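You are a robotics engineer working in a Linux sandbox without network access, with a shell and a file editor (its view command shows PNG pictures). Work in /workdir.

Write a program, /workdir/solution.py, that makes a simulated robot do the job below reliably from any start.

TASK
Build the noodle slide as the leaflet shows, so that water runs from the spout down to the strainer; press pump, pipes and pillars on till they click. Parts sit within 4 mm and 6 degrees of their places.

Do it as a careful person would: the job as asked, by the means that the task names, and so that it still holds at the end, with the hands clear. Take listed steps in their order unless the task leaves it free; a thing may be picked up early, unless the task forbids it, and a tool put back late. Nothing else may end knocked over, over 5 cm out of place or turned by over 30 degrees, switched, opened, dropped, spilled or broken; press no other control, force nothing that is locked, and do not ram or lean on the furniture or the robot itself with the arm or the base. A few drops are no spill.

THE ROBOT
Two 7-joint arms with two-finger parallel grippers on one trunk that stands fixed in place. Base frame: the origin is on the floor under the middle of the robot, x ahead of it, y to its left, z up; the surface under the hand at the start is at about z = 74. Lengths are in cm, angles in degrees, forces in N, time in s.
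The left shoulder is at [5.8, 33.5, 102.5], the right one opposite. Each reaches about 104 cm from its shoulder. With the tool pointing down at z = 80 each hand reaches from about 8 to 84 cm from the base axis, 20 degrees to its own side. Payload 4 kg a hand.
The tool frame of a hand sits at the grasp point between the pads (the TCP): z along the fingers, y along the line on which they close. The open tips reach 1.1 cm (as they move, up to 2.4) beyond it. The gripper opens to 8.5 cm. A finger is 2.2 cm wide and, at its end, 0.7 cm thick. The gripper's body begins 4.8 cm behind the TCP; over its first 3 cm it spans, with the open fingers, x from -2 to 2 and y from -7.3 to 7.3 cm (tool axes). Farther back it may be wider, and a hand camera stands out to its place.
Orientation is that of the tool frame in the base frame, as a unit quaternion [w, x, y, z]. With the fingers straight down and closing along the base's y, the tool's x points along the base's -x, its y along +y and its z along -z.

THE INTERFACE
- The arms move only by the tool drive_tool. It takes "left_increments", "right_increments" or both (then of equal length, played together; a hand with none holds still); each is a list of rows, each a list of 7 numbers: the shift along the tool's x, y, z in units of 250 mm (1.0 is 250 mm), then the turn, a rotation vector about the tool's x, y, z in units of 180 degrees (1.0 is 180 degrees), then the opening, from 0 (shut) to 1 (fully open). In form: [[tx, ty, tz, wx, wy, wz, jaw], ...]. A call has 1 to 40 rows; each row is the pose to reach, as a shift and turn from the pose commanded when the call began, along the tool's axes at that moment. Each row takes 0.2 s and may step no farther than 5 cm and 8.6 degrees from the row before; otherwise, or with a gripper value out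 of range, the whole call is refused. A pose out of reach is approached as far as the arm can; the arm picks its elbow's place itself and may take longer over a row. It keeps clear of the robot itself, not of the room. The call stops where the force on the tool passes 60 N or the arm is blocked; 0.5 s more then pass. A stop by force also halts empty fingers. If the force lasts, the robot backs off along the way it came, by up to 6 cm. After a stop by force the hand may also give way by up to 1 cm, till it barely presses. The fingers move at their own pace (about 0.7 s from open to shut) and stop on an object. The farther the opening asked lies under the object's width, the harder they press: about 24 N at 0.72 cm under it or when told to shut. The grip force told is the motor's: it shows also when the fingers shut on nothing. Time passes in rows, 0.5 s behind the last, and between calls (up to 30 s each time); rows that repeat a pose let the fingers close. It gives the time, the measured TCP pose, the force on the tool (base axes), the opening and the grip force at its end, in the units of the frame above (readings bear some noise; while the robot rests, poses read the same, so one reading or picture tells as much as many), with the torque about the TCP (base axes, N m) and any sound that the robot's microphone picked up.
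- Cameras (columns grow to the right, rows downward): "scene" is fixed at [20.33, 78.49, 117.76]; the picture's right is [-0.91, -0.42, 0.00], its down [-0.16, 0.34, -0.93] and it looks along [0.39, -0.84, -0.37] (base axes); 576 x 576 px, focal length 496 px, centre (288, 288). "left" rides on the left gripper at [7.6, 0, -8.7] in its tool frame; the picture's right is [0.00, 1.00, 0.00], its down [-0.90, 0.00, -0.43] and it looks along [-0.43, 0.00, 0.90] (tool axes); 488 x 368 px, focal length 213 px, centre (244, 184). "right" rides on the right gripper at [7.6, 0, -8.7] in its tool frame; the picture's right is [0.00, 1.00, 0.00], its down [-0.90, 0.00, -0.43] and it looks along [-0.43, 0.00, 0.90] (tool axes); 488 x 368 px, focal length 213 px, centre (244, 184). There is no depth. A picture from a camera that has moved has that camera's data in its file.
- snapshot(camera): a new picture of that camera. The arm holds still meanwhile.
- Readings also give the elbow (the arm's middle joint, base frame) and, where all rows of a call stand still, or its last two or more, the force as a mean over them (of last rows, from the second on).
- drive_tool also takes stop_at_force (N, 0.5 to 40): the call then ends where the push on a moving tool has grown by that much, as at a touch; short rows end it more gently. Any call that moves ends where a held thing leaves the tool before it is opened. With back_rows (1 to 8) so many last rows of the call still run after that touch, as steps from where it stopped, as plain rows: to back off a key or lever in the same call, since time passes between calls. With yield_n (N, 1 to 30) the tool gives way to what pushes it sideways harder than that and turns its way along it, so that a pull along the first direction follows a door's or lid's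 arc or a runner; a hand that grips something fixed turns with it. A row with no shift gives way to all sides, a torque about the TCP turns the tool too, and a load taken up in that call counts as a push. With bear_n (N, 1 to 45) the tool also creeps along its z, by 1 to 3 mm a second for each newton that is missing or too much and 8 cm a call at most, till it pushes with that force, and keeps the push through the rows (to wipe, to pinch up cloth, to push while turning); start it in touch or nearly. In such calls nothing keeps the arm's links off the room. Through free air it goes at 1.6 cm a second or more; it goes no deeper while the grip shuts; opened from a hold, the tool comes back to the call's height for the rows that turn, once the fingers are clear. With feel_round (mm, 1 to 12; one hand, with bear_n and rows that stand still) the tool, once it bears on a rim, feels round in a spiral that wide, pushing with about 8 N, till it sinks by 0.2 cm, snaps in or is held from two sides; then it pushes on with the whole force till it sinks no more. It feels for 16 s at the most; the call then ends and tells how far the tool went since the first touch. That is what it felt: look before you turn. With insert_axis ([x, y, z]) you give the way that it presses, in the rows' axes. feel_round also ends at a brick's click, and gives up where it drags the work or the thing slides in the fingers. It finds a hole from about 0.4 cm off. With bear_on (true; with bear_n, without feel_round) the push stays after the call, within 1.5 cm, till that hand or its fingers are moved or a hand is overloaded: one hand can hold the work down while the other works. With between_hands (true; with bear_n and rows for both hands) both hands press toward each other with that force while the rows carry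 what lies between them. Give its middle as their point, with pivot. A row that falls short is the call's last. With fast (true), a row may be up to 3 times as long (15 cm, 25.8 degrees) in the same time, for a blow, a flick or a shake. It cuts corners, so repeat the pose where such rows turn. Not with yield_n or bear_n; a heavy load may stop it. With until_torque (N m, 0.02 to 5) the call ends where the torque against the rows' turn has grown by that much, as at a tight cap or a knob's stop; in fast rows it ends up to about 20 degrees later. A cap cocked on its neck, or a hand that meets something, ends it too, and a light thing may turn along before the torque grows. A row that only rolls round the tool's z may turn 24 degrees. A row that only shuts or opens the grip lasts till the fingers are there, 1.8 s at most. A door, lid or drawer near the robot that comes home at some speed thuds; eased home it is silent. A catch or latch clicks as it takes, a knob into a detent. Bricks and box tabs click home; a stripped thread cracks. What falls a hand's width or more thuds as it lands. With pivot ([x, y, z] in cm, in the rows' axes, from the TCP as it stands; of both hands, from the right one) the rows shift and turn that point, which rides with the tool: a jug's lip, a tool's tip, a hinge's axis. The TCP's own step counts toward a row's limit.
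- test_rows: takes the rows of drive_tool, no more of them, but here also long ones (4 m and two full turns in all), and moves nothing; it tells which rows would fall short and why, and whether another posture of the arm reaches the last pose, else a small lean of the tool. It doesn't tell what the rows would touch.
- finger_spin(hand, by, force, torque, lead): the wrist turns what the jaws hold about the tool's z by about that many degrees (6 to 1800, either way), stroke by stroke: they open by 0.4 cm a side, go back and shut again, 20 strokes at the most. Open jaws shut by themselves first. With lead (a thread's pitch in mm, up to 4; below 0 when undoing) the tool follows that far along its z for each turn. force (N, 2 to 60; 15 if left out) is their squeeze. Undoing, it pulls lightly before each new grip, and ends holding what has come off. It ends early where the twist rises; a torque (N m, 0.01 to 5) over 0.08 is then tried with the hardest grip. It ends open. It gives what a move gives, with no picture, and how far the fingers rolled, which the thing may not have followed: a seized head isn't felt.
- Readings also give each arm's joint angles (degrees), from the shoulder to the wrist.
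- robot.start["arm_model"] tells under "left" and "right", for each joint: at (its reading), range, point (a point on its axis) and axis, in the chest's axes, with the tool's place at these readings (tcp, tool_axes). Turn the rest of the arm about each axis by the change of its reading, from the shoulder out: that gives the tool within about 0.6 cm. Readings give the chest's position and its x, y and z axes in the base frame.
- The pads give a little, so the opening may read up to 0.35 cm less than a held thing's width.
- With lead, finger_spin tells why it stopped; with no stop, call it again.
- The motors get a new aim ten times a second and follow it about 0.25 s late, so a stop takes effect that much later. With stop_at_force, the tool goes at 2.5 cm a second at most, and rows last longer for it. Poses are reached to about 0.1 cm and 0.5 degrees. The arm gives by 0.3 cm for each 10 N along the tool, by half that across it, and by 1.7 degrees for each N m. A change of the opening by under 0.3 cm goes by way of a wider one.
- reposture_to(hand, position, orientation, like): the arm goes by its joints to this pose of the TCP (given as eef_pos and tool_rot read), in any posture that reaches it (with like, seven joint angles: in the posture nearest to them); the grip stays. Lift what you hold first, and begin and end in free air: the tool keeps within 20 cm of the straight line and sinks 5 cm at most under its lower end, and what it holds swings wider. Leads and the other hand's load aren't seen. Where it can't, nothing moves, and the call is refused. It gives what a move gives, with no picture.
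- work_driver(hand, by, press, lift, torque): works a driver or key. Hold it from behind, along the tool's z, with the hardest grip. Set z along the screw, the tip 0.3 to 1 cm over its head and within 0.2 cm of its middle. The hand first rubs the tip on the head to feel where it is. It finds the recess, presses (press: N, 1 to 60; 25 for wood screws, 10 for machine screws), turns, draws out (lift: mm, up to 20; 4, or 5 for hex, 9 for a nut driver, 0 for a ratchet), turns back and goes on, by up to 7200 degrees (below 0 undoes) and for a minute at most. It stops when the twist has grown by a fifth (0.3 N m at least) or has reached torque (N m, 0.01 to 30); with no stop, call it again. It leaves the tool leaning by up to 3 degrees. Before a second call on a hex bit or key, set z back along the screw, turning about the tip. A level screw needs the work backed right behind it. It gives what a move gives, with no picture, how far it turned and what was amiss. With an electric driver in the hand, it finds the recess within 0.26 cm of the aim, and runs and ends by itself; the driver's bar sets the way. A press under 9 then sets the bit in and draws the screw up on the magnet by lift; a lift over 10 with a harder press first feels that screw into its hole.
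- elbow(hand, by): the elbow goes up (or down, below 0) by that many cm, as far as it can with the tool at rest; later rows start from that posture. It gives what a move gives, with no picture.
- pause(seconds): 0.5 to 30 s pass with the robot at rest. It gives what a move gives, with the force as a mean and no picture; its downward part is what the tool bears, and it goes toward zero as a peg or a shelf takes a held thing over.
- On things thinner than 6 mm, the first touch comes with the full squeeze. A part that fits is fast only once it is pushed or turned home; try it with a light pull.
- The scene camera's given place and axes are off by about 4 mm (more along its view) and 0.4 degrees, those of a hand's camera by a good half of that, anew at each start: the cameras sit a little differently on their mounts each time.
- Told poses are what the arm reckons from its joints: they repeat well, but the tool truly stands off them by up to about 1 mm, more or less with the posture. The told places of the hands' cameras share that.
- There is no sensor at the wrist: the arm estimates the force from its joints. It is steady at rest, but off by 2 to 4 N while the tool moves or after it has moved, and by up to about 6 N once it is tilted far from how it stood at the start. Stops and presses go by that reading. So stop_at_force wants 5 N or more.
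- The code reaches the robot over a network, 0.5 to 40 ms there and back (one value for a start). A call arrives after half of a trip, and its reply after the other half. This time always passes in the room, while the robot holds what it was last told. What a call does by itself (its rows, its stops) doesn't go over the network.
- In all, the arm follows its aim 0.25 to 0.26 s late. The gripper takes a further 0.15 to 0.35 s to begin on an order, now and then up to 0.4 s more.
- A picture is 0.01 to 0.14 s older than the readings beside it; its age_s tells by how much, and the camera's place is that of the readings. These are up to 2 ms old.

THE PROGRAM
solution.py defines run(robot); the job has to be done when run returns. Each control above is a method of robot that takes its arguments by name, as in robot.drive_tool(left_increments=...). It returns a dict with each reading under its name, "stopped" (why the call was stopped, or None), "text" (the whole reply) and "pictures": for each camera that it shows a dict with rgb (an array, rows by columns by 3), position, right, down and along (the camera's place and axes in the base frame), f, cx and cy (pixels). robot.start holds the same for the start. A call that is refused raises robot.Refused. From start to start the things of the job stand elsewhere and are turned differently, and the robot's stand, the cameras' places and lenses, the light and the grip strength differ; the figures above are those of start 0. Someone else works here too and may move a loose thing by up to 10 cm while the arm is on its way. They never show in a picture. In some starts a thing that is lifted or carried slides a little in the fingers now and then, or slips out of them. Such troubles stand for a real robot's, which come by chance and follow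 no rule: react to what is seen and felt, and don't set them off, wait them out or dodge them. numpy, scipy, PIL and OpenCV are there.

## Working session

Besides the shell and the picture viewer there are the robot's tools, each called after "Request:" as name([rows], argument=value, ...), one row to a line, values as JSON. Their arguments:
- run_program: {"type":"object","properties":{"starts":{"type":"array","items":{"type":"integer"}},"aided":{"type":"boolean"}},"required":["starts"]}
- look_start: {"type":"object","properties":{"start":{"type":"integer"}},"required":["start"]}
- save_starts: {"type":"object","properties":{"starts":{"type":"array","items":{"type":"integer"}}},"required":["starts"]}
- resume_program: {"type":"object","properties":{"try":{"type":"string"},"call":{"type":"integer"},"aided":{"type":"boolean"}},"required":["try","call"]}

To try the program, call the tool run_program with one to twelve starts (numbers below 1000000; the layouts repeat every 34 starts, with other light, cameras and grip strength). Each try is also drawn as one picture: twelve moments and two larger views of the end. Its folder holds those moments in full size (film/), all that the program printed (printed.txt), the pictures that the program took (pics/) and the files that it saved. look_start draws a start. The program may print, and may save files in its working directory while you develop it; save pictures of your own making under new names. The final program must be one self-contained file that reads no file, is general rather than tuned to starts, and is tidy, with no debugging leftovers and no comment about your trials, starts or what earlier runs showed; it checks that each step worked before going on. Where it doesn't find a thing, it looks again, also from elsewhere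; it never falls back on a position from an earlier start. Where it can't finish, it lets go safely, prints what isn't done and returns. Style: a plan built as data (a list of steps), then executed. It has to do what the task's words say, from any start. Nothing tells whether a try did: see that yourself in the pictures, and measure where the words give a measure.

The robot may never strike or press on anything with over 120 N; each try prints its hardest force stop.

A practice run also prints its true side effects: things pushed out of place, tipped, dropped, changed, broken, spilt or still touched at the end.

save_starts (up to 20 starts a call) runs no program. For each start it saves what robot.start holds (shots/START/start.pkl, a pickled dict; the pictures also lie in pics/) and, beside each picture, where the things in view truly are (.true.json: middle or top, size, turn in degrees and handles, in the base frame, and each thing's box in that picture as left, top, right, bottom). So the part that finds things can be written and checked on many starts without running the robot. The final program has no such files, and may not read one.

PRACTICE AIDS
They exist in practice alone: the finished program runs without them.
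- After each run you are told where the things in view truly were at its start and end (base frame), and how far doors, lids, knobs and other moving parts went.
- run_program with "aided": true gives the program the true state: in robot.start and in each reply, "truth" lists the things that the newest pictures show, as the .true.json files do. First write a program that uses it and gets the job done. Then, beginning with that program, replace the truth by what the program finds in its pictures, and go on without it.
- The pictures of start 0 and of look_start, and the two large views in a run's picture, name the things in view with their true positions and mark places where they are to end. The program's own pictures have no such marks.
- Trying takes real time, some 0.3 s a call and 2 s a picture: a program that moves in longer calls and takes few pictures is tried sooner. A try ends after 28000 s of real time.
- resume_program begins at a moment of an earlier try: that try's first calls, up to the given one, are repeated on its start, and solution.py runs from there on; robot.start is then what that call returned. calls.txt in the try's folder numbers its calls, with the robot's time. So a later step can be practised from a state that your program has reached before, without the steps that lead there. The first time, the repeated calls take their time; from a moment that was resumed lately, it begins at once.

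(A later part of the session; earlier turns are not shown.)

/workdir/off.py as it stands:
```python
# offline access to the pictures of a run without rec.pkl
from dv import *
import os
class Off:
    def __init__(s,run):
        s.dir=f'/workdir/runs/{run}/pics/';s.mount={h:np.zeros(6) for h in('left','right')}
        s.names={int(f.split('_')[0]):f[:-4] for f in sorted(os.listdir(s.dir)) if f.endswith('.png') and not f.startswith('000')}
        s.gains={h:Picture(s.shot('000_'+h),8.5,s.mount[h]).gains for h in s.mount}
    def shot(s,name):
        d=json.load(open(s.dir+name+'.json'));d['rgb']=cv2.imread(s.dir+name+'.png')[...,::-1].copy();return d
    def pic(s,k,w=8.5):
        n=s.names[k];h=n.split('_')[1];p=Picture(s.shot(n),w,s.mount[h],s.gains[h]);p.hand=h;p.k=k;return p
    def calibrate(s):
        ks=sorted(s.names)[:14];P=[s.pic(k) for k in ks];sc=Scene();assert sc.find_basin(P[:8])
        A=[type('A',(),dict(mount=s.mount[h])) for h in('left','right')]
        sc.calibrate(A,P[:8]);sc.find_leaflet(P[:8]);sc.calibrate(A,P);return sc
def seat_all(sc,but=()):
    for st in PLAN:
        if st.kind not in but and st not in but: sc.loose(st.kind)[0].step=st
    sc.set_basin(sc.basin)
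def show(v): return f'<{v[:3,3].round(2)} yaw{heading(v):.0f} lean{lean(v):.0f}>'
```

```bash
cd /workdir && cat mk.sh && md5sum solution.py sol_049_final.py && diff -ru dev_049 dev --exclude=__pycache__ | head -250
```

```text
#!/bin/bash
cd /workdir; cat dev/p1_shapes.py dev/p2_kit.py dev/p3_sight.py dev/p4_search.py dev/p5_arm.py dev/p6_scene.py dev/p7_plan.py dev/p8_build.py > solution.py
[ "$1" = final ] || cat dev/rec.py >> solution.py
python -c "import solution" && wc -l solution.py
851245482a7611b10edad9c003cc7929  solution.py
851245482a7611b10edad9c003cc7929  sol_049_final.py
diff -ru '--exclude=__pycache__' dev_049/p2_kit.py dev/p2_kit.py
--- dev_049/p2_kit.py	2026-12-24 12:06:38.342739200 +0000
+++ dev/p2_kit.py	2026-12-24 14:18:11.622873694 +0000
@@ -35,7 +35,7 @@
 
 def chute_mesh():
     """Water runs along +x; the socket stands at the origin."""
-    back, wall, mouth, outer, inner = -9.11, -8.81, 9.14, 2.22, 1.97
+    back, wall, mouth, outer, inner = -9.11, -8.81, 9.14, 2.22, 2.03
     trough = [lathe([(0, back), (outer, back), (outer, mouth), (inner, mouth), (inner, wall), (0, wall)],
                     [GREEN, GREEN, LIME, LIME, GREEN], 12, 180, -90),
               block((0, -outer, back), (0.01, outer, wall), GREEN)]
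diff -ru '--exclude=__pycache__' dev_049/p3_sight.py dev/p3_sight.py
--- dev_049/p3_sight.py	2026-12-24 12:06:38.342758430 +0000
+++ dev/p3_sight.py	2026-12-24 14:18:11.623846024 +0000
@@ -261,7 +261,7 @@
         for jump, times in itertools.product(np.diag(jumps)[np.nonzero(jumps)], (-2.5, -1, 1, 2.5)):
             more, agreed = fit(mesh, pictures, lambda more: views_of(x + times * jump + more), spread + jump, others)
             trials.append((agreed, x + times * jump + more))
-        agreed, jumped = max(trials, key=lambda trial: trial[0])
+        agreed, jumped = max(trials, key=lambda trial: trial[0], default=(0, x))
         if agreed < support + 0.05:
             break
         x, support = jumped, agreed
diff -ru '--exclude=__pycache__' dev_049/p6_scene.py dev/p6_scene.py
--- dev_049/p6_scene.py	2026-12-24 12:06:38.342866960 +0000
+++ dev/p6_scene.py	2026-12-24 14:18:11.624413184 +0000
@@ -64,25 +64,30 @@
 
 
 def matched_in_hand(kind, pose, picture):
-    """The match of a held part, which may have slid along the pads or swung round between them."""
+    """The match of a held part, which may have slid along the pads or swung round between them.
+
+    A chute's long edges look alike wherever it is along them, so it is sought only lower down and swung.
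+    """
     mesh, tool = kind.mesh, picture.tool
     view, back = inverse(picture.pose) @ tool, inverse(tool)
+    sideways, margin, least_swing = (0, 1.1, 2) if kind is CHUTE else (1, 1.2, 10)
 
     def fitted(method, hold, *limits):
         x, support = method(mesh, [picture], lambda x: [view @ twist(x) @ hold], *limits)
         return judged(mesh, tool @ twist(x) @ hold, support, [picture], [])
 
-    def swung(pose, xs, zs, angles):
-        holds = [shift(x, 0, z) @ turned_about(back @ pose, 1.4 * UP, (0, angle, 0))
-                 for x, z, angle in itertools.product(xs, zs, angles)]
-        return best([fitted(fit, hold, (0.3, 0.03, 0.3, 0.2, 5, 2)) for hold in holds])
+    def swung(pose, aside, drops, angles):
+        holds = [shift(x) @ back @ shift(z=-drop) @ tool @ turned_about(back @ pose, 1.4 * UP, (0, angle, 0))
+                 for x, drop, angle in itertools.product(np.unique([-aside, 0, aside]), drops, angles)]
+        return best([fitted(fit, hold, (0.1 + 0.2 * sideways, 0.03, 0.3, 0.2, 5, 2)) for hold in holds])
 
     spin, jump = (2, 3) if kind is SPOUT else (0.5, 0)
     near = fitted(fit_with_jumps, back @ aimed(kind, pose, [picture]),
-                  (0.08, 0.03, 0.04, 0.2, 0.5, spin), (0.35, 0, 0.35, 0, 4, jump))
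-    rough = swung(pose, (-0.6, 0, 0.6), (0, 0.7, 1.4), range(-72, 73, 8))
-    far = swung(rough.pose, (-0.3, 0, 0.3), (-0.7, -0.35, 0, 0.35, 0.7), (-5, 0, 5))
-    return far if far.quality > 1.2 * near.quality + 0.5 * SURE and angle_between(far.pose, near.pose) > 10 else near
+                  (0.08, 0.03, 0.04, 0.2, 0.5, spin), (0.35 * sideways, 0, 0.35, 0, 4, jump))
+    rough = swung(pose, 0.6 * sideways, (0, 0.7, 1.4), range(-72, 73, 8))
+    far = swung(rough.pose, 0.3 * sideways, (-0.7, -0.35, 0, 0.35, 0.7), (-5, 0, 5))
+    is_clear = far.quality > margin * near.quality + 0.5 * SURE and angle_between(far.pose, near.pose) > least_swing
+    return far if is_clear else near
 
 
 def standings(kind, places):
diff -ru '--exclude=__pycache__' dev_049/p8_build.py dev/p8_build.py
--- dev_049/p8_build.py	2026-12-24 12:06:38.342902920 +0000
+++ dev/p8_build.py	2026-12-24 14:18:11.625707374 +0000
@@ -139,8 +139,9 @@
             part.doubts.append(part.middle())
             raise Setback(f"the fingers missed the {kind.name}")
         # The pads centre the part and square its flat sides, so only its place along them is open.
-        spread = 0.2, 0.1, 4 if kind is SPOUT else 1
-        found = self.scene.refit(part, arm.look(), heading(arm.tool @ DOWN), spread, (0.35, 0, 0))
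+        # A chute's ends, which tell that place, were better seen from farther back.
+        spread, jumps = (0.2, 0.1, 4 if kind is SPOUT else 1), (0.35 * (kind is not CHUTE), 0, 0)
+        found = self.scene.refit(part, arm.look(), heading(arm.tool @ DOWN), spread, jumps)
         part.pose = arm.source = kind.alike(found.pose, part.pose)
         arm.held, arm.hold, arm.girth = part, inverse(arm.tool) @ part.pose, arm.width
 
@@ -186,7 +187,7 @@
         arm.move([shift(z=4) @ arm.tool])
 
     def seat(self, arm, step, spin):
-        """One go at fitting the held part. Returns whether it clicked or sank to its seat."""
+        """One go at fitting the held part. Returns whether it clicked, or sank to its seat and not past it."""
         def aim():
             return self.scene.basin @ step.place @ turn(z=spin) @ inverse(arm.hold)
 
@@ -194,7 +195,7 @@
             return arm.tool[2, 3] - aim()[2, 3]
 
         def home():
-            return "snap" in arm.heard if step.clicks else gap() < min(0.55 * step.depth, 0.7)
+            return "snap" in arm.heard if step.clicks else -0.55 < gap() < min(0.55 * step.depth, 0.7)
 
         self.travel(arm, arm.leaned(shift(z=step.depth + HOVER) @ aim()))
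         picture = arm.look()
@@ -206,7 +207,7 @@
             raise Setback(f"the {step.kind.name} lies too crooked in the fingers")
         arm.heard = ""
         self.lower(arm, aim(), step.depth)
-        if not home():
+        if not home() and (step.clicks or gap() > 0):
             arm.bear(PUSH)
         if not home() and gap() > 0.55 * step.depth:
             arm.bear(TOUCH, feel_round=5)
```

```bash
cd /workdir && ./mk.sh final && cp solution.py sol_051_final.py && rm -rf dev_051 && cp -r dev dev_051 && md5sum solution.py && awk 'length>120' solution.py | wc -l && grep -n "open(\|pickle\|truth" solution.py | head
```

```text
1859 solution.py
8826b5bbd589131ef614f2aa38e6162c  solution.py
0
866:    def open(self):
1687:        arm.open()
1698:            arm.open()
```

Request:
run_program(starts=[64,88,92,93,94,95,96,97,98,99,100,101], aided=false)

```text
start 64: the program ran to its end; ended at 606 s after 367 calls; force stops 0; side effects: none; picture: runs/051_start64/film.png
truly, at the start (base frame, cm): green chute middle [52.0, 17.7, 76.4], turned 86.0 degrees; green chute middle [59.9, 13.8, 76.4], turned 88.0 degrees; green chute middle [66.2, 15.6, 76.4], turned -90.0 degrees; green chute middle [86.0, 14.9, 76.4], turned -18.0 degrees; blue filter sleeve middle [50.4, -41.9, 75.4], turned -119.0 degrees; water spout middle [43.8, 18.1, 75.6], turned -48.0 degrees; noodle strainer middle [77.3, -59.2, 76.0], turned -154.0 degrees; red relish pot middle [42.6, -21.4, 76.0], turned -14.0 degrees; red relish pot middle [45.3, -53.0, 76.0], turned -100.0 degrees; red pillar middle [73.3, -42.2, 82.4], turned -106.0 degrees; yellow pillar middle [66.9, -33.2, 80.4], turned -101.0 degrees; blue pillar middle [53.6, -64.7, 78.4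], turned 124.0 degrees; white pillar middle [61.5, -57.6, 76.4], turned -88.0 degrees; little white pump middle [44.6, -32.3, 76.4], turned 59.0 degrees; long green pipe middle [59.2, -40.6, 79.9], turned -57.0 degrees; short brown pipe middle [67.0, -49.4, 78.3], turned -15.0 degrees
truly, at the end (base frame, cm): green chute middle [63.1, -4.5, 80.4], turned 180.0 degrees; green chute middle [69.9, -14.8, 84.4], turned 90.0 degrees; green chute middle [52.9, -11.3, 92.4], turned -90.0 degrees; green chute middle [59.7, -21.6, 88.4], turned 0.0 degrees; blue filter sleeve middle [56.9, -8.6, 76.0], turned -68.0 degrees; noodle strainer middle [52.3, -3.6, 76.6], turned -56.0 degrees; red relish pot middle [64.9, -13.5, 76.6], turned -23.0 degrees; red relish pot middle [59.3, -15.7, 76.6], turned -93.0 degrees; red pillar middle [52.9, -11.5, 83.0], turned -90.0 degrees; yellow pillar middle [59.8, -21.6, 81.0], turned -90.0 degrees; blue pillar middle [69.9, -14.7, 79.0], turned 180.0 degrees; white pillar middle [63.0, -4.6, 77.0], turned -90.0 degrees; little white pump middle [56.9, -8.6, 77.0], turned 43.0 degrees; long green pipe middle [56.9, -8.6, 83.9], turned -22.0 degrees; short brown pipe middle [56.9, -8.6, 92.7], turned 6.0 degrees

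start 88: the program ran to its end; ended at 667 s after 393 calls; force stops 0; side effects: none; picture: runs/051_start88/film.png
truly, at the start (base frame, cm): green chute middle [45.4, 19.9, 76.4], turned -90.0 degrees; green chute middle [54.5, 18.5, 76.4], turned 89.0 degrees; green chute middle [61.7, 20.4, 76.4], turned -95.0 degrees; green chute middle [79.7, 23.9, 76.4], turned 131.0 degrees; blue filter sleeve middle [45.1, -35.7, 75.4], turned -38.0 degrees; water spout middle [38.7, 18.0, 75.6], turned 74.0 degrees; noodle strainer middle [71.4, -30.8, 76.0], turned -76.0 degrees; red relish pot middle [62.3, -52.9, 76.0], turned -61.0 degrees; red relish pot middle [50.0, -52.7, 76.0], turned 68.0 degrees; red pillar middle [53.7, -37.9, 82.4], turned 145.0 degrees; yellow pillar middle [70.0, -53.0, 80.4], turned 71.0 degrees; blue pillar middle [75.9, -39.8, 78.4], turned -179.0 degrees; white pillar middle [66.1, -42.9, 76.4], turned 86.0 degrees; little white pump middle [37.2, -33.7, 76.4], turned -117.0 degrees; long green pipe middle [60.1, -41.4, 79.9], turned -74.0 degrees; short brown pipe middle [75.5, -16.1, 78.3], turned -88.0 degrees
truly, at the end (base frame, cm): green chute middle [58.2, 0.6, 80.4], turned 180.0 degrees; green chute middle [48.0, -6.3, 92.4], turned -90.0 degrees; green chute middle [54.8, -16.5, 88.4], turned 0.0 degrees; green chute middle [65.0, -9.6, 84.4], turned 90.0 degrees; blue filter sleeve middle [52.1, -3.4, 76.0], turned -61.0 degrees; water spout middle [50.4, -1.8, 97.2], turned 135.0 degrees; noodle strainer middle [47.4, 1.5, 76.6], turned -156.0 degrees; red relish pot middle [60.0, -8.3, 76.6], turned 2.0 degrees; red relish pot middle [54.3, -10.5, 76.6], turned 151.0 degrees; red pillar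 middle [48.0, -6.4, 83.0], turned 180.0 degrees; yellow pillar middle [54.9, -16.5, 81.0], turned 90.0 degrees; blue pillar middle [65.0, -9.6, 79.0], turned 180.0 degrees; white pillar middle [58.1, 0.5, 77.0], turned 90.0 degrees; little white pump middle [52.0, -3.5, 77.0], turned -128.0 degrees; long green pipe middle [52.0, -3.5, 83.9], turned -70.0 degrees; short brown pipe middle [52.0, -3.5, 92.7], turned -92.0 degrees
set the strainer into the large ring: the strainer isn't where it was

start 92: the program ran to its end; ended at 627 s after 365 calls; force stops 0; side effects: none; picture: runs/051_start92/film.png
truly, at the start (base frame, cm): green chute middle [51.3, 31.2, 76.4], turned -94.0 degrees; green chute middle [58.6, 22.7, 76.4], turned 88.0 degrees; green chute middle [65.5, 29.9, 76.4], turned -90.0 degrees; green chute middle [79.7, 27.0, 76.4], turned 58.0 degrees; blue filter sleeve middle [43.6, -35.3, 75.4], turned -150.0 degrees; water spout middle [44.9, 18.5, 75.6], turned -93.0 degrees; noodle strainer middle [53.6, -31.9, 76.0], turned 93.0 degrees; red relish pot middle [69.4, -45.7, 76.0], turned -97.0 degrees; red relish pot middle [51.4, -53.5, 76.0], turned -29.0 degrees; red pillar middle [58.9, -50.4, 82.4], turned 87.0 degrees; yellow pillar middle [68.2, -25.5, 80.4], turned 96.0 degrees; blue pillar middle [76.2, -33.3, 78.4], turned 52.0 degrees; white pillar middle [42.5, -14.4, 76.4], turned -118.0 degrees; little white pump middle [47.6, -23.2, 76.4], turned 45.0 degrees; long green pipe middle [62.1, -36.1, 79.9], turned -120.0 degrees; short brown pipe middle [52.8, -42.5, 78.3], turned -145.0 degrees
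truly, at the end (base frame, cm): green chute middle [62.7, 4.9, 80.4], turned -179.0 degrees; green chute middle [69.8, -5.1, 84.4], turned 91.0 degrees; green chute middle [59.8, -12.2, 88.4], turned 2.0 degrees; green chute middle [52.7, -2.2, 92.4], turned -88.0 degrees; blue filter sleeve middle [56.7, 0.8, 76.0], turned -110.0 degrees; water spout middle [54.9, 2.3, 97.2], turned 137.0 degrees; noodle strainer middle [51.7, 5.5, 76.6], turned 54.0 degrees; red relish pot middle [59.1, -6.2, 76.6], turned -29.0 degrees; red relish pot middle [64.6, -3.9, 76.6], turned 98.0 degrees; red pillar middle [52.7, -2.3, 83.0], turned 92.0 degrees; yellow pillar middle [59.9, -12.2, 81.0], turned 91.0 degrees; blue pillar middle [69.8, -5.0, 79.0], turned 92.0 degrees; white pillar middle [62.6, 4.9, 77.0], turned -88.0 degrees; little white pump middle [56.6, 0.7, 77.0], turned -24.0 degrees; long green pipe middle [56.6, 0.7, 83.9], turned -79.0 degrees; short brown pipe middle [56.6, 0.7, 92.7], turned -130.0 degrees

start 93: the program ran to its end; ended at 803 s after 457 calls; force stops 0; side effects: none; picture: runs/051_start93/film.png
truly, at the start (base frame, cm): green chute middle [49.9, 35.1, 76.4], turned -66.0 degrees; green chute middle [70.6, 49.5, 76.4], turned 82.0 degrees; green chute middle [61.3, 33.8, 76.4], turned -92.0 degrees; green chute middle [74.7, 26.0, 76.4], turned 95.0 degrees; blue filter sleeve middle [37.2, 0.1, 75.4], turned -173.0 degrees; water spout middle [39.3, 29.1, 75.6], turned 119.0 degrees; noodle strainer middle [51.0, -18.3, 76.0], turned -92.0 degrees; red relish pot middle [84.2, -19.0, 76.0], turned -29.0 degrees; red relish pot middle [57.4, -36.2, 76.0], turned 95.0 degrees; red pillar middle [59.6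, -17.4, 82.4], turned 63.0 degrees; yellow pillar middle [52.7, -28.9, 80.4], turned -90.0 degrees; blue pillar middle [42.4, -23.0, 78.4], turned 176.0 degrees; white pillar middle [47.1, -30.3, 76.4], turned 179.0 degrees; little white pump middle [40.3, -39.1, 76.4], turned 73.0 degrees; long green pipe middle [71.7, -16.1, 79.9], turned -81.0 degrees; short brown pipe middle [66.2, -31.2, 78.3], turned -151.0 degrees
truly, at the end (base frame, cm): green chute middle [48.0, 8.7, 92.4], turned -89.0 degrees; green chute middle [54.8, -1.4, 88.4], turned 0.0 degrees; green chute middle [65.0, 5.3, 84.4], turned 90.0 degrees; green chute middle [58.2, 15.6, 80.4], turned -180.0 degrees; blue filter sleeve middle [52.0, 11.6, 76.0], turned -169.0 degrees; water spout middle [50.4, 13.2, 97.2], turned 135.0 degrees; noodle strainer middle [47.4, 16.6, 76.6], turned -1.0 degrees; red relish pot middle [54.4, 4.5, 76.6], turned 0.0 degrees; red relish pot middle [60.0, 6.7, 76.6], turned 108.0 degrees; red pillar middle [48.0, 8.7, 83.0], turned 90.0 degrees; yellow pillar middle [54.9, -1.4, 81.0], turned -91.0 degrees; blue pillar middle [65.0, 5.5, 79.0], turned -90.0 degrees; white pillar middle [58.1, 15.6, 77.0], turned -180.0 degrees; little white pump middle [52.0, 11.6, 77.0], turned 74.0 degrees; long green pipe middle [52.0, 11.6, 83.9], turned -46.0 degrees; short brown pipe middle [52.0, 11.6, 92.7], turned -172.0 degrees
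set a red pot into the near ring: the red pot slipped out of the fingers

start 94: the program ran to its end; ended at 758 s after 443 calls; force stops 0; side effects: none; picture: runs/051_start94/film.png
truly, at the start (base frame, cm): green chute middle [36.3, 28.7, 76.4], turned -97.0 degrees; green chute middle [45.4, 22.9, 76.4], turned 93.0 degrees; green chute middle [55.1, 28.3, 76.4], turned 98.0 degrees; green chute middle [82.6, 21.5, 76.4], turned -54.0 degrees; blue filter sleeve middle [31.6, -17.2, 75.4], turned -73.0 degrees; water spout middle [32.0, 1.1, 75.6], turned 99.0 degrees; noodle strainer middle [56.5, -27.7, 76.0], turned -108.0 degrees; red relish pot middle [41.0, -24.7, 76.0], turned 119.0 degrees; red relish pot middle [42.7, -34.6, 76.0], turned 21.0 degrees; red pillar middle [69.8, -11.8, 82.4], turned 25.0 degrees; yellow pillar middle [72.0, -46.7, 80.4], turned -2.0 degrees; blue pillar middle [56.6, -45.6, 78.4], turned -175.0 degrees; white pillar middle [70.4, -3.5, 76.4], turned -36.0 degrees; little white pump middle [42.5, -52.6, 76.4], turned 145.0 degrees; long green pipe middle [52.2, -40.5, 79.9], turned -112.0 degrees; short brown pipe middle [71.0, -17.8, 78.3], turned 44.0 degrees
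truly, at the end (base frame, cm): green chute middle [43.0, -1.4, 92.4], turned -90.0 degrees; green chute middle [53.1, 5.5, 80.4], turned -180.0 degrees; green chute middle [59.9, -4.7, 84.4], turned 90.0 degrees; green chute middle [49.7, -11.6, 88.4], turned 1.0 degrees; blue filter sleeve middle [47.0, 1.5, 76.0], turned -39.0 degrees; water spout middle [45.3, 3.1, 97.2], turned 134.0 degrees; noodle strainer middle [42.3, 6.5, 76.6], turned -159.0 degrees; red relish pot middle [49.3, -5.6, 76.6], turned 142.0 degrees; red relish pot middle [54.9, -3.5, 76.6], turned 53.0 degrees; red pillar middle [42.9, -1.5, 83.0], turned 0.0 degrees; yellow pillar middle [49.8, -11.6, 81.0], turned -1.0 degrees; blue pillar middle [59.9, -4.7, 79.0], turned -90.0 degrees; white pillar middle [53.0, 5.4, 77.0], turned 0.0 degrees; little white pump middle [46.9, 1.4, 77.0], turned 157.0 degrees; long green pipe middle [46.9, 1.4, 83.9], turned -60.0 degrees; short brown pipe middle [46.9, 1.4, 92.7], turned 4.0 degrees
press the blue pillar onto the blue peg: the blue pillar slipped out of the fingers

start 95: the program ran to its end; ended at 683 s after 404 calls; force stops 0; side effects: none; picture: runs/051_start95/film.png
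truly, at the start (base frame, cm): green chute middle [40.9, 35.0, 76.4], turned -89.0 degrees; green chute middle [47.2, 30.4, 76.4], turned -89.0 degrees; green chute middle [56.4, 32.4, 76.4], turned -74.0 degrees; green chute middle [67.1, 36.4, 76.4], turned -92.0 degrees; blue filter sleeve middle [39.8, -36.2, 75.4], turned 9.0 degrees; water spout middle [32.2, 27.5, 75.6], turned -178.0 degrees; noodle strainer middle [48.5, -21.2, 76.0], turned 129.0 degrees; red relish pot middle [74.7, -27.9, 76.0], turned 29.0 degrees; red relish pot middle [49.5, -33.2, 76.0], turned -44.0 degrees; red pillar middle [60.7, -41.5, 82.4], turned -109.0 degrees; yellow pillar middle [33.8, -29.5, 80.4], turned -161.0 degrees; blue pillar middle [51.5, -46.6, 78.4], turned 87.0 degrees; white pillar middle [61.1, -18.7, 76.4], turned 111.0 degrees; little white pump middle [33.2, 4.3, 76.4], turned 51.0 degrees; long green pipe middle [62.7, -26.1, 79.9], turned -67.0 degrees; short brown pipe middle [33.9, -12.0, 78.3], turned 133.0 degrees
truly, at the end (base frame, cm): green chute middle [43.0, 3.7, 92.4], turned -90.0 degrees; green chute middle [49.8, -6.5, 88.4], turned 0.0 degrees; green chute middle [60.0, 0.3, 84.4], turned 90.0 degrees; green chute middle [53.2, 10.5, 80.4], turned 180.0 degrees; blue filter sleeve middle [47.0, 6.5, 76.0], turned 123.0 degrees; water spout middle [45.4, 8.2, 97.2], turned 134.0 degrees; noodle strainer middle [42.4, 11.5, 76.6], turned 142.0 degrees; red relish pot middle [49.4, -0.6, 76.6], turned 90.0 degrees; red relish pot middle [54.9, 1.6, 76.6], turned -11.0 degrees; red pillar middle [43.0, 3.6, 83.0], turned -91.0 degrees; yellow pillar middle [49.8, -6.5, 81.0], turned 180.0 degrees; white pillar middle [53.1, 10.5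, 77.0], turned 90.0 degrees; little white pump middle [47.0, 6.5, 77.0], turned 50.0 degrees; long green pipe middle [47.0, 6.5, 83.9], turned -27.0 degrees; short brown pipe middle [47.0, 6.5, 92.7], turned 152.0 degrees
slip the blue sleeve over the pump: the blue sleeve isn't where it was

start 96: the program ran to its end; ended at 645 s after 391 calls; force stops 0; side effects: none; picture: runs/051_start96/film.png
truly, at the start (base frame, cm): green chute middle [44.6, 31.6, 76.4], turned -92.0 degrees; green chute middle [54.1, 32.1, 76.4], turned 86.0 degrees; green chute middle [61.2, 30.6, 76.4], turned -90.0 degrees; green chute middle [79.1, 33.6, 76.4], turned -27.0 degrees; blue filter sleeve middle [46.6, -45.1, 75.4], turned 110.0 degrees; water spout middle [37.6, 23.1, 75.6], turned -72.0 degrees; noodle strainer middle [44.5, -20.4, 76.0], turned -179.0 degrees; red relish pot middle [45.8, -30.3, 76.0], turned -104.0 degrees; red relish pot middle [37.7, -33.4, 76.0], turned 149.0 degrees; red pillar middle [69.9, -24.6, 82.4], turned -169.0 degrees; yellow pillar middle [79.9, -37.9, 80.4], turned -108.0 degrees; blue pillar middle [63.2, -21.5, 78.4], turned 108.0 degrees; white pillar middle [66.6, -36.6, 76.4], turned 28.0 degrees; little white pump middle [53.3, -42.9, 76.4], turned -79.0 degrees; long green pipe middle [56.5, -35.4, 79.9], turned -103.0 degrees; short brown pipe middle [69.7, -17.0, 78.3], turned -170.0 degrees
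truly, at the end (base frame, cm): green chute middle [58.1, 10.5, 80.4], turned 180.0 degrees; green chute middle [48.0, 3.7, 92.4], turned -90.0 degrees; green chute middle [54.7, -6.5, 88.4], turned 0.0 degrees; green chute middle [64.9, 0.3, 84.4], turned 89.0 degrees; blue filter sleeve middle [51.9, 6.6, 76.0], turned 100.0 degrees; water spout middle [50.3, 8.2, 97.2], turned 135.0 degrees; noodle strainer middle [47.3, 11.6, 76.6], turned -164.0 degrees; red relish pot middle [54.3, -0.6, 76.6], turned -47.0 degrees; red relish pot middle [59.9, 1.7, 76.6], turned 178.0 degrees; red pillar middle [47.9, 3.6, 83.0], turned -180.0 degrees; yellow pillar middle [54.8, -6.5, 81.0], turned -91.0 degrees; blue pillar middle [64.9, 0.4, 79.0], turned 90.0 degrees; white pillar middle [58.0, 10.5, 77.0], turned 0.0 degrees; little white pump middle [51.9, 6.5, 77.0], turned -104.0 degrees; long green pipe middle [51.9, 6.5, 83.9], turned -53.0 degrees; short brown pipe middle [51.9, 6.5, 92.7], turned 137.0 degrees
slip the blue sleeve over the pump: the blue sleeve isn't where it was

start 97: the program ran to its end; ended at 612 s after 369 calls; force stops 0; side effects: none; picture: runs/051_start97/film.png
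truly, at the start (base frame, cm): green chute middle [41.8, 32.5, 76.4], turned -92.0 degrees; green chute middle [54.7, 21.8, 76.4], turned 91.0 degrees; green chute middle [61.6, 19.1, 76.4], turned -86.0 degrees; green chute middle [75.6, 29.3, 76.4], turned 13.0 degrees; blue filter sleeve middle [34.3, -9.6, 75.4], turned 46.0 degrees; water spout middle [40.3, 16.9, 75.6], turned 70.0 degrees; noodle strainer middle [47.5, -30.5, 76.0], turned -77.0 degrees; red relish pot middle [58.8, -49.9, 76.0], turned 71.0 degrees; red relish pot middle [46.8, -42.9, 76.0], turned 105.0 degrees; red pillar middle [76.9, -41.5, 82.4], turned 30.0 degrees; yellow pillar middle [58.3, -28.2, 80.4], turned -110.0 degrees; blue pillar middle [67.6, -47.9, 78.4], turned 127.0 degrees; white pillar middle [50.0, -58.7, 76.4], turned 61.0 degrees; little white pump middle [56.6, -36.7, 76.4], turned 1.0 degrees; long green pipe middle [65.1, -41.2, 79.9], turned -95.0 degrees; short brown pipe middle [62.5, -33.8, 78.3], turned -110.0 degrees
truly, at the end (base frame, cm): green chute middle [58.2, 0.5, 80.4], turned 180.0 degrees; green chute middle [48.0, -6.3, 92.4], turned -90.0 degrees; green chute middle [54.8, -16.5, 88.4], turned 0.0 degrees; green chute middle [65.0, -9.7, 84.4], turned 89.0 degrees; blue filter sleeve middle [52.1, -3.5, 76.0], turned 71.0 degrees; water spout middle [50.3, -1.9, 97.2], turned 137.0 degrees; noodle strainer middle [47.4, 1.6, 76.6], turned -111.0 degrees; red relish pot middle [60.0, -8.4, 76.6], turned 123.0 degrees; red relish pot middle [54.4, -10.6, 76.6], turned 177.0 degrees; red pillar middle [48.0, -6.4, 83.0], turned 0.0 degrees; yellow pillar middle [54.9, -16.5, 81.0], turned -91.0 degrees; blue pillar middle [65.0, -9.6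, 79.0], turned 179.0 degrees; white pillar middle [58.1, 0.5, 77.0], turned 89.0 degrees; little white pump middle [52.0, -3.5, 77.0], turned -41.0 degrees; long green pipe middle [52.0, -3.5, 83.9], turned -46.0 degrees; short brown pipe middle [52.0, -3.5, 92.7], turned -104.0 degrees

start 98: the program ran to its end; ended at 627 s after 383 calls; force stops 0; side effects: none; picture: runs/051_start98/film.png
truly, at the start (base frame, cm): green chute middle [52.0, 17.7, 76.4], turned 86.0 degrees; green chute middle [59.9, 13.8, 76.4], turned 88.0 degrees; green chute middle [66.2, 15.6, 76.4], turned -90.0 degrees; green chute middle [86.0, 14.9, 76.4], turned -18.0 degrees; blue filter sleeve middle [50.4, -41.9, 75.4], turned -119.0 degrees; water spout middle [43.8, 18.1, 75.6], turned -48.0 degrees; noodle strainer middle [77.3, -59.2, 76.0], turned -154.0 degrees; red relish pot middle [42.6, -21.4, 76.0], turned -14.0 degrees; red relish pot middle [45.3, -53.0, 76.0], turned -100.0 degrees; red pillar middle [73.3, -42.2, 82.4], turned -106.0 degrees; yellow pillar middle [66.9, -33.2, 80.4], turned -101.0 degrees; blue pillar middle [53.6, -64.7, 78.4], turned 124.0 degrees; white pillar middle [61.5, -57.6, 76.4], turned -88.0 degrees; little white pump middle [44.6, -32.3, 76.4], turned 59.0 degrees; long green pipe middle [59.2, -40.6, 79.9], turned -57.0 degrees; short brown pipe middle [67.0, -49.4, 78.3], turned -15.0 degrees
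truly, at the end (base frame, cm): green chute middle [63.2, -4.5, 80.4], turned 180.0 degrees; green chute middle [70.0, -14.7, 84.4], turned 89.0 degrees; green chute middle [53.0, -11.4, 92.4], turned -90.0 degrees; green chute middle [59.8, -21.6, 88.4], turned 0.0 degrees; blue filter sleeve middle [57.0, -8.6, 76.0], turned -65.0 degrees; water spout middle [55.4, -6.9, 97.2], turned 135.0 degrees; noodle strainer middle [52.4, -3.6, 76.6], turned -53.0 degrees; red relish pot middle [65.0, -13.5, 76.6], turned -23.0 degrees; red relish pot middle [59.4, -15.7, 76.6], turned -93.0 degrees; red pillar middle [53.0, -11.4, 83.0], turned -90.0 degrees; yellow pillar middle [59.9, -21.6, 81.0], turned -91.0 degrees; blue pillar middle [70.0, -14.7, 79.0], turned 180.0 degrees; white pillar middle [63.1, -4.6, 77.0], turned -90.0 degrees; little white pump middle [57.0, -8.6, 77.0], turned 44.0 degrees; long green pipe middle [57.0, -8.6, 83.9], turned -20.0 degrees; short brown pipe middle [57.0, -8.5, 92.7], turned -11.0 degrees

start 99: the program ran to its end; ended at 573 s after 362 calls; force stops 0; side effects: none; picture: runs/051_start99/film.png
truly, at the start (base frame, cm): green chute middle [47.1, 29.0, 76.4], turned -87.0 degrees; green chute middle [53.6, 30.4, 76.4], turned 90.0 degrees; green chute middle [60.7, 38.3, 76.4], turned 91.0 degrees; green chute middle [77.4, 32.1, 76.4], turned 56.0 degrees; blue filter sleeve middle [50.3, -45.0, 75.4], turned 129.0 degrees; water spout middle [36.7, 26.1, 75.6], turned 172.0 degrees; noodle strainer middle [54.5, -22.0, 76.0], turned 34.0 degrees; red relish pot middle [81.1, -30.9, 76.0], turned -30.0 degrees; red relish pot middle [61.2, -41.2, 76.0], turned 24.0 degrees; red pillar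 middle [70.0, -28.9, 82.4], turned -41.0 degrees; yellow pillar middle [44.5, -23.4, 80.4], turned 65.0 degrees; blue pillar middle [75.4, -16.3, 78.4], turned -46.0 degrees; white pillar middle [66.4, -18.5, 76.4], turned -57.0 degrees; little white pump middle [46.8, -33.8, 76.4], turned 80.0 degrees; long green pipe middle [55.1, -32.4, 79.9], turned -88.0 degrees; short brown pipe middle [70.4, -38.0, 78.3], turned 125.0 degrees
truly, at the end (base frame, cm): green chute middle [48.0, 3.7, 92.4], turned -90.0 degrees; green chute middle [54.8, -6.5, 88.4], turned 0.0 degrees; green chute middle [65.0, 0.3, 84.4], turned 90.0 degrees; green chute middle [58.2, 10.5, 80.4], turned -179.0 degrees; blue filter sleeve middle [52.0, 6.5, 76.0], turned -173.0 degrees; water spout middle [50.4, 8.2, 97.2], turned 134.0 degrees; noodle strainer middle [47.4, 11.5, 76.6], turned -21.0 degrees; red relish pot middle [59.9, 1.6, 76.6], turned 12.0 degrees; red relish pot middle [54.3, -0.6, 76.6], turned 97.0 degrees; red pillar middle [48.0, 3.6, 83.0], turned -90.0 degrees; yellow pillar middle [54.9, -6.5, 81.0], turned 89.0 degrees; blue pillar middle [65.0, 0.4, 79.0], turned -90.0 degrees; white pillar middle [58.1, 10.5, 77.0], turned -90.0 degrees; little white pump middle [52.0, 6.5, 77.0], turned 87.0 degrees; long green pipe middle [52.0, 6.5, 83.9], turned -44.0 degrees; short brown pipe middle [52.0, 6.5, 92.7], turned 134.0 degrees

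start 100: the program ran to its end; ended at 736 s after 405 calls; force stops 0; side effects: none; picture: runs/051_start100/film.png
truly, at the start (base frame, cm): green chute middle [46.5, 39.8, 76.4], turned -87.0 degrees; green chute middle [53.6, 35.4, 76.4], turned 94.0 degrees; green chute middle [61.0, 34.9, 76.4], turned -88.0 degrees; green chute middle [70.9, 38.5, 76.4], turned 91.0 degrees; blue filter sleeve middle [45.5, -24.6, 75.4], turned 161.0 degrees; water spout middle [37.5, 33.9, 75.6], turned 35.0 degrees; noodle strainer middle [67.8, -19.3, 76.0], turned 158.0 degrees; red relish pot middle [42.1, -12.7, 76.0], turned 74.0 degrees; red relish pot middle [48.7, -33.0, 76.0], turned 93.0 degrees; red pillar middle [74.7, -5.1, 82.4], turned 100.0 degrees; yellow pillar middle [79.6, -18.4, 80.4], turned 22.0 degrees; blue pillar middle [49.5, -16.1, 78.4], turned 21.0 degrees; white pillar middle [66.0, -35.8, 76.4], turned 177.0 degrees; little white pump middle [34.6, 8.0, 76.4], turned -12.0 degrees; long green pipe middle [53.9, -24.3, 79.9], turned -96.0 degrees; short brown pipe middle [44.0, -41.1, 78.3], turned 73.0 degrees
truly, at the end (base frame, cm): green chute middle [48.0, 7.8, 92.4], turned -89.0 degrees; green chute middle [55.0, -2.2, 88.4], turned 1.0 degrees; green chute middle [65.1, 4.7, 84.4], turned 91.0 degrees; green chute middle [58.2, 14.8, 80.4], turned -179.0 degrees; blue filter sleeve middle [52.0, 10.8, 76.0], turned -162.0 degrees; water spout middle [50.3, 12.3, 97.2], turned 137.0 degrees; noodle strainer middle [47.2, 15.7, 76.6], turned -84.0 degrees; red relish pot middle [54.5, 3.7, 76.6], turned 113.0 degrees; red relish pot middle [60.0, 6.0, 76.6], turned 112.0 degrees; red pillar middle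 [48.1, 7.8, 83.0], turned 91.0 degrees; yellow pillar middle [55.1, -2.2, 81.0], turned 0.0 degrees; blue pillar middle [65.1, 4.8, 79.0], turned 91.0 degrees; white pillar middle [58.1, 14.8, 77.0], turned -179.0 degrees; little white pump middle [52.0, 10.7, 77.0], turned -76.0 degrees; long green pipe middle [52.0, 10.7, 83.9], turned -61.0 degrees; short brown pipe middle [52.0, 10.7, 92.7], turned 84.0 degrees
slip the blue sleeve over the pump: the blue sleeve slipped out of the fingers

start 101: the program ran to its end; ended at 588 s after 364 calls; force stops 0; side effects: none; picture: runs/051_start101/film.png
truly, at the start (base frame, cm): green chute middle [35.1, 33.1, 76.4], turned 106.0 degrees; green chute middle [50.2, 31.2, 76.4], turned 95.0 degrees; green chute middle [71.6, 23.7, 76.4], turned -88.0 degrees; green chute middle [61.2, 24.8, 76.4], turned 72.0 degrees; blue filter sleeve middle [65.8, -31.6, 75.4], turned 106.0 degrees; water spout middle [39.4, 17.8, 75.6], turned 60.0 degrees; noodle strainer middle [36.9, -32.8, 76.0], turned 85.0 degrees; red relish pot middle [62.1, -44.9, 76.0], turned 117.0 degrees; red relish pot middle [39.9, -43.5, 76.0], turned 12.0 degrees; red pillar middle [62.5, -25.1, 82.4], turned -166.0 degrees; yellow pillar middle [49.9, -28.5, 80.4], turned 102.0 degrees; blue pillar middle [70.9, -14.5, 78.4], turned -33.0 degrees; white pillar middle [74.9, -26.9, 76.4], turned -170.0 degrees; little white pump middle [37.6, -22.8, 76.4], turned -43.0 degrees; long green pipe middle [46.5, -35.1, 79.9], turned -100.0 degrees; short brown pipe middle [32.9, -15.2, 78.3], turned -99.0 degrees
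truly, at the end (base frame, cm): green chute middle [42.9, -1.3, 92.4], turned -90.0 degrees; green chute middle [53.1, 5.5, 80.4], turned 180.0 degrees; green chute middle [49.7, -11.5, 88.4], turned 0.0 degrees; green chute middle [59.8, -4.7, 84.4], turned 90.0 degrees; blue filter sleeve middle [46.8, 1.5, 76.0], turned 155.0 degrees; water spout middle [45.3, 3.2, 97.2], turned 135.0 degrees; noodle strainer middle [42.3, 6.5, 76.6], turned 90.0 degrees; red relish pot middle [49.2, -5.6, 76.6], turned -176.0 degrees; red relish pot middle [54.8, -3.5, 76.6], turned 59.0 degrees; red pillar middle [42.9, -1.4, 83.0], turned 180.0 degrees; yellow pillar middle [49.8, -11.5, 81.0], turned 89.0 degrees; blue pillar middle [59.9, -4.6, 79.0], turned -90.0 degrees; white pillar middle [53.0, 5.5, 77.0], turned 179.0 degrees; little white pump middle [46.9, 1.5, 77.0], turned -4.0 degrees; long green pipe middle [46.9, 1.5, 83.9], turned -58.0 degrees; short brown pipe middle [46.9, 1.5, 92.7], turned -49.0 degrees
```

View /workdir/runs/051_start64/film.png

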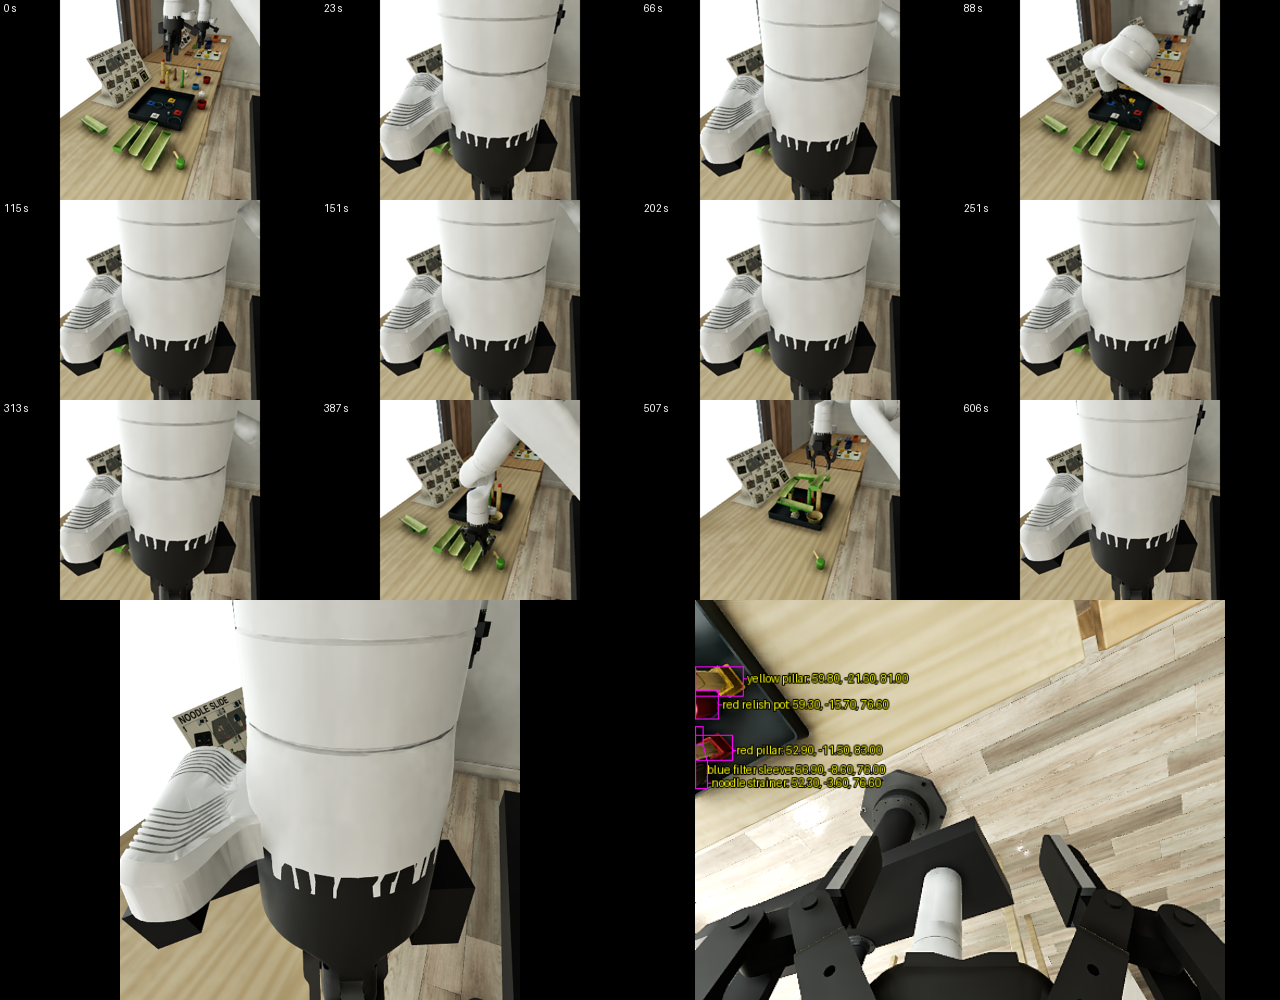

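View /workdir/runs/051_start95/film.png

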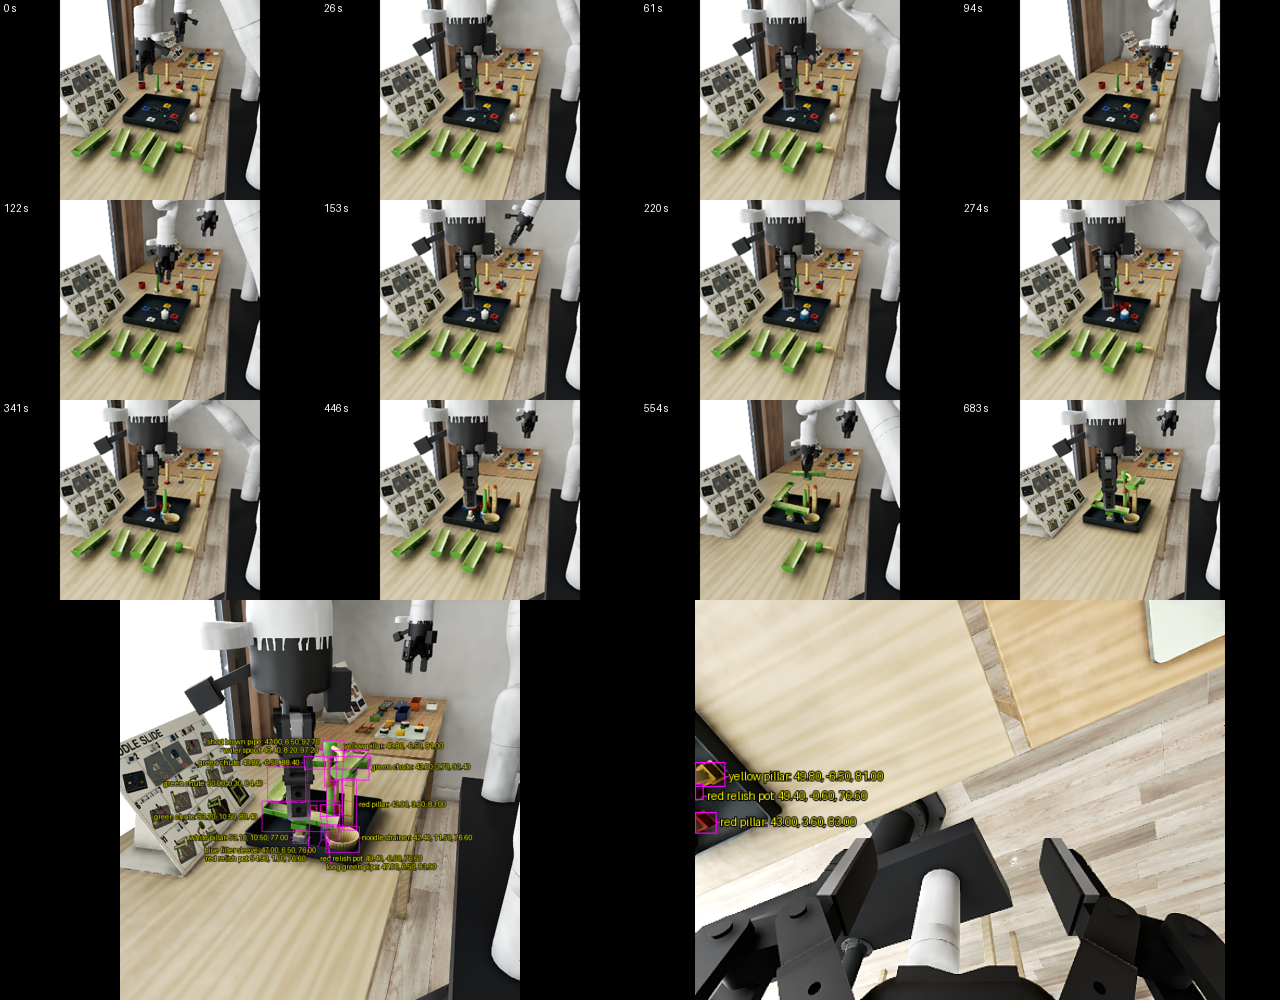

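```bash
cd /workdir && for s in 64 88 92 93 94 95 96 97 98 99 100 101; do echo "== $s"; cat runs/051_start$s/printed.txt; echo "clicks: $(grep -ci 'click\|snap' runs/051_start$s/calls.txt)"; done; ls runs/051_start64 runs/051_start64/pics | tail -20; head -5 runs/051_start64/calls.txt; cat t93.py
```

```text
== 64
clicks: 98
== 88
set the strainer into the large ring: the strainer isn't where it was
clicks: 108
== 92
clicks: 98
== 93
set a red pot into the near ring: the red pot slipped out of the fingers
clicks: 127
== 94
press the blue pillar onto the blue peg: the blue pillar slipped out of the fingers
clicks: 122
== 95
slip the blue sleeve over the pump: the blue sleeve isn't where it was
clicks: 112
== 96
slip the blue sleeve over the pump: the blue sleeve isn't where it was
clicks: 108
== 97
clicks: 98
== 98
clicks: 103
== 99
clicks: 98
== 100
slip the blue sleeve over the pump: the blue sleeve slipped out of the fingers
clicks: 109
== 101
clicks: 98
381_right.json
381_right.png
385_right.json
385_right.png
389_right.json
389_right.png
391_right.json
391_right.png
397_right.json
397_right.png
402_right.json
402_right.png
404_right.json
404_right.png
406_right.json
406_right.png
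409_left.json
409_left.png
412_left.json
412_left.png
1 5.4 s drive_tool
2 10.6 s drive_tool
3 11.5 s drive_tool
4 11.5 s snapshot
5 14.1 s drive_tool
from off import *
o=Off(sys.argv[1]);ks=[k for k in sorted(o.names) if k>=int(sys.argv[2])][:30]
ims=[]
for k in ks:
    im=cv2.resize(cv2.imread(o.dir+o.names[k]+'.png'),(305,230),interpolation=cv2.INTER_AREA);cv2.putText(im,o.names[k],(3,14),0,.5,(0,0,255),1);ims.append(im)
    p=o.pic(k);print(k,p.hand,p.tool[:3,3].round(2),'yaw %.0f lean %.0f'%(heading(p.tool@DOWN),lean(p.tool@DOWN)))
cv2.imwrite(sys.argv[3],np.vstack([np.hstack(ims[i:i+6]) for i in range(0,30,6)]))
```

```bash
cd /workdir && python - <<'E'
import glob,cv2,numpy as np,os
rows=[]
for s in (64,95):
    fs=sorted(f for f in glob.glob(f'runs/051_start{s}/pics/*.png') if 'scene' not in f)[-8:]
    ims=[]
    for f in fs:
        im=cv2.imread(f);cv2.putText(im,f'{s} '+os.path.basename(f),(3,16),0,.6,(0,0,255),2);ims.append(im)
    rows+= [np.hstack(ims[:4]),np.hstack(ims[4:])]
cv2.imwrite('end_64_95.png',np.vstack(rows))
E
```

```text
(no output)
```

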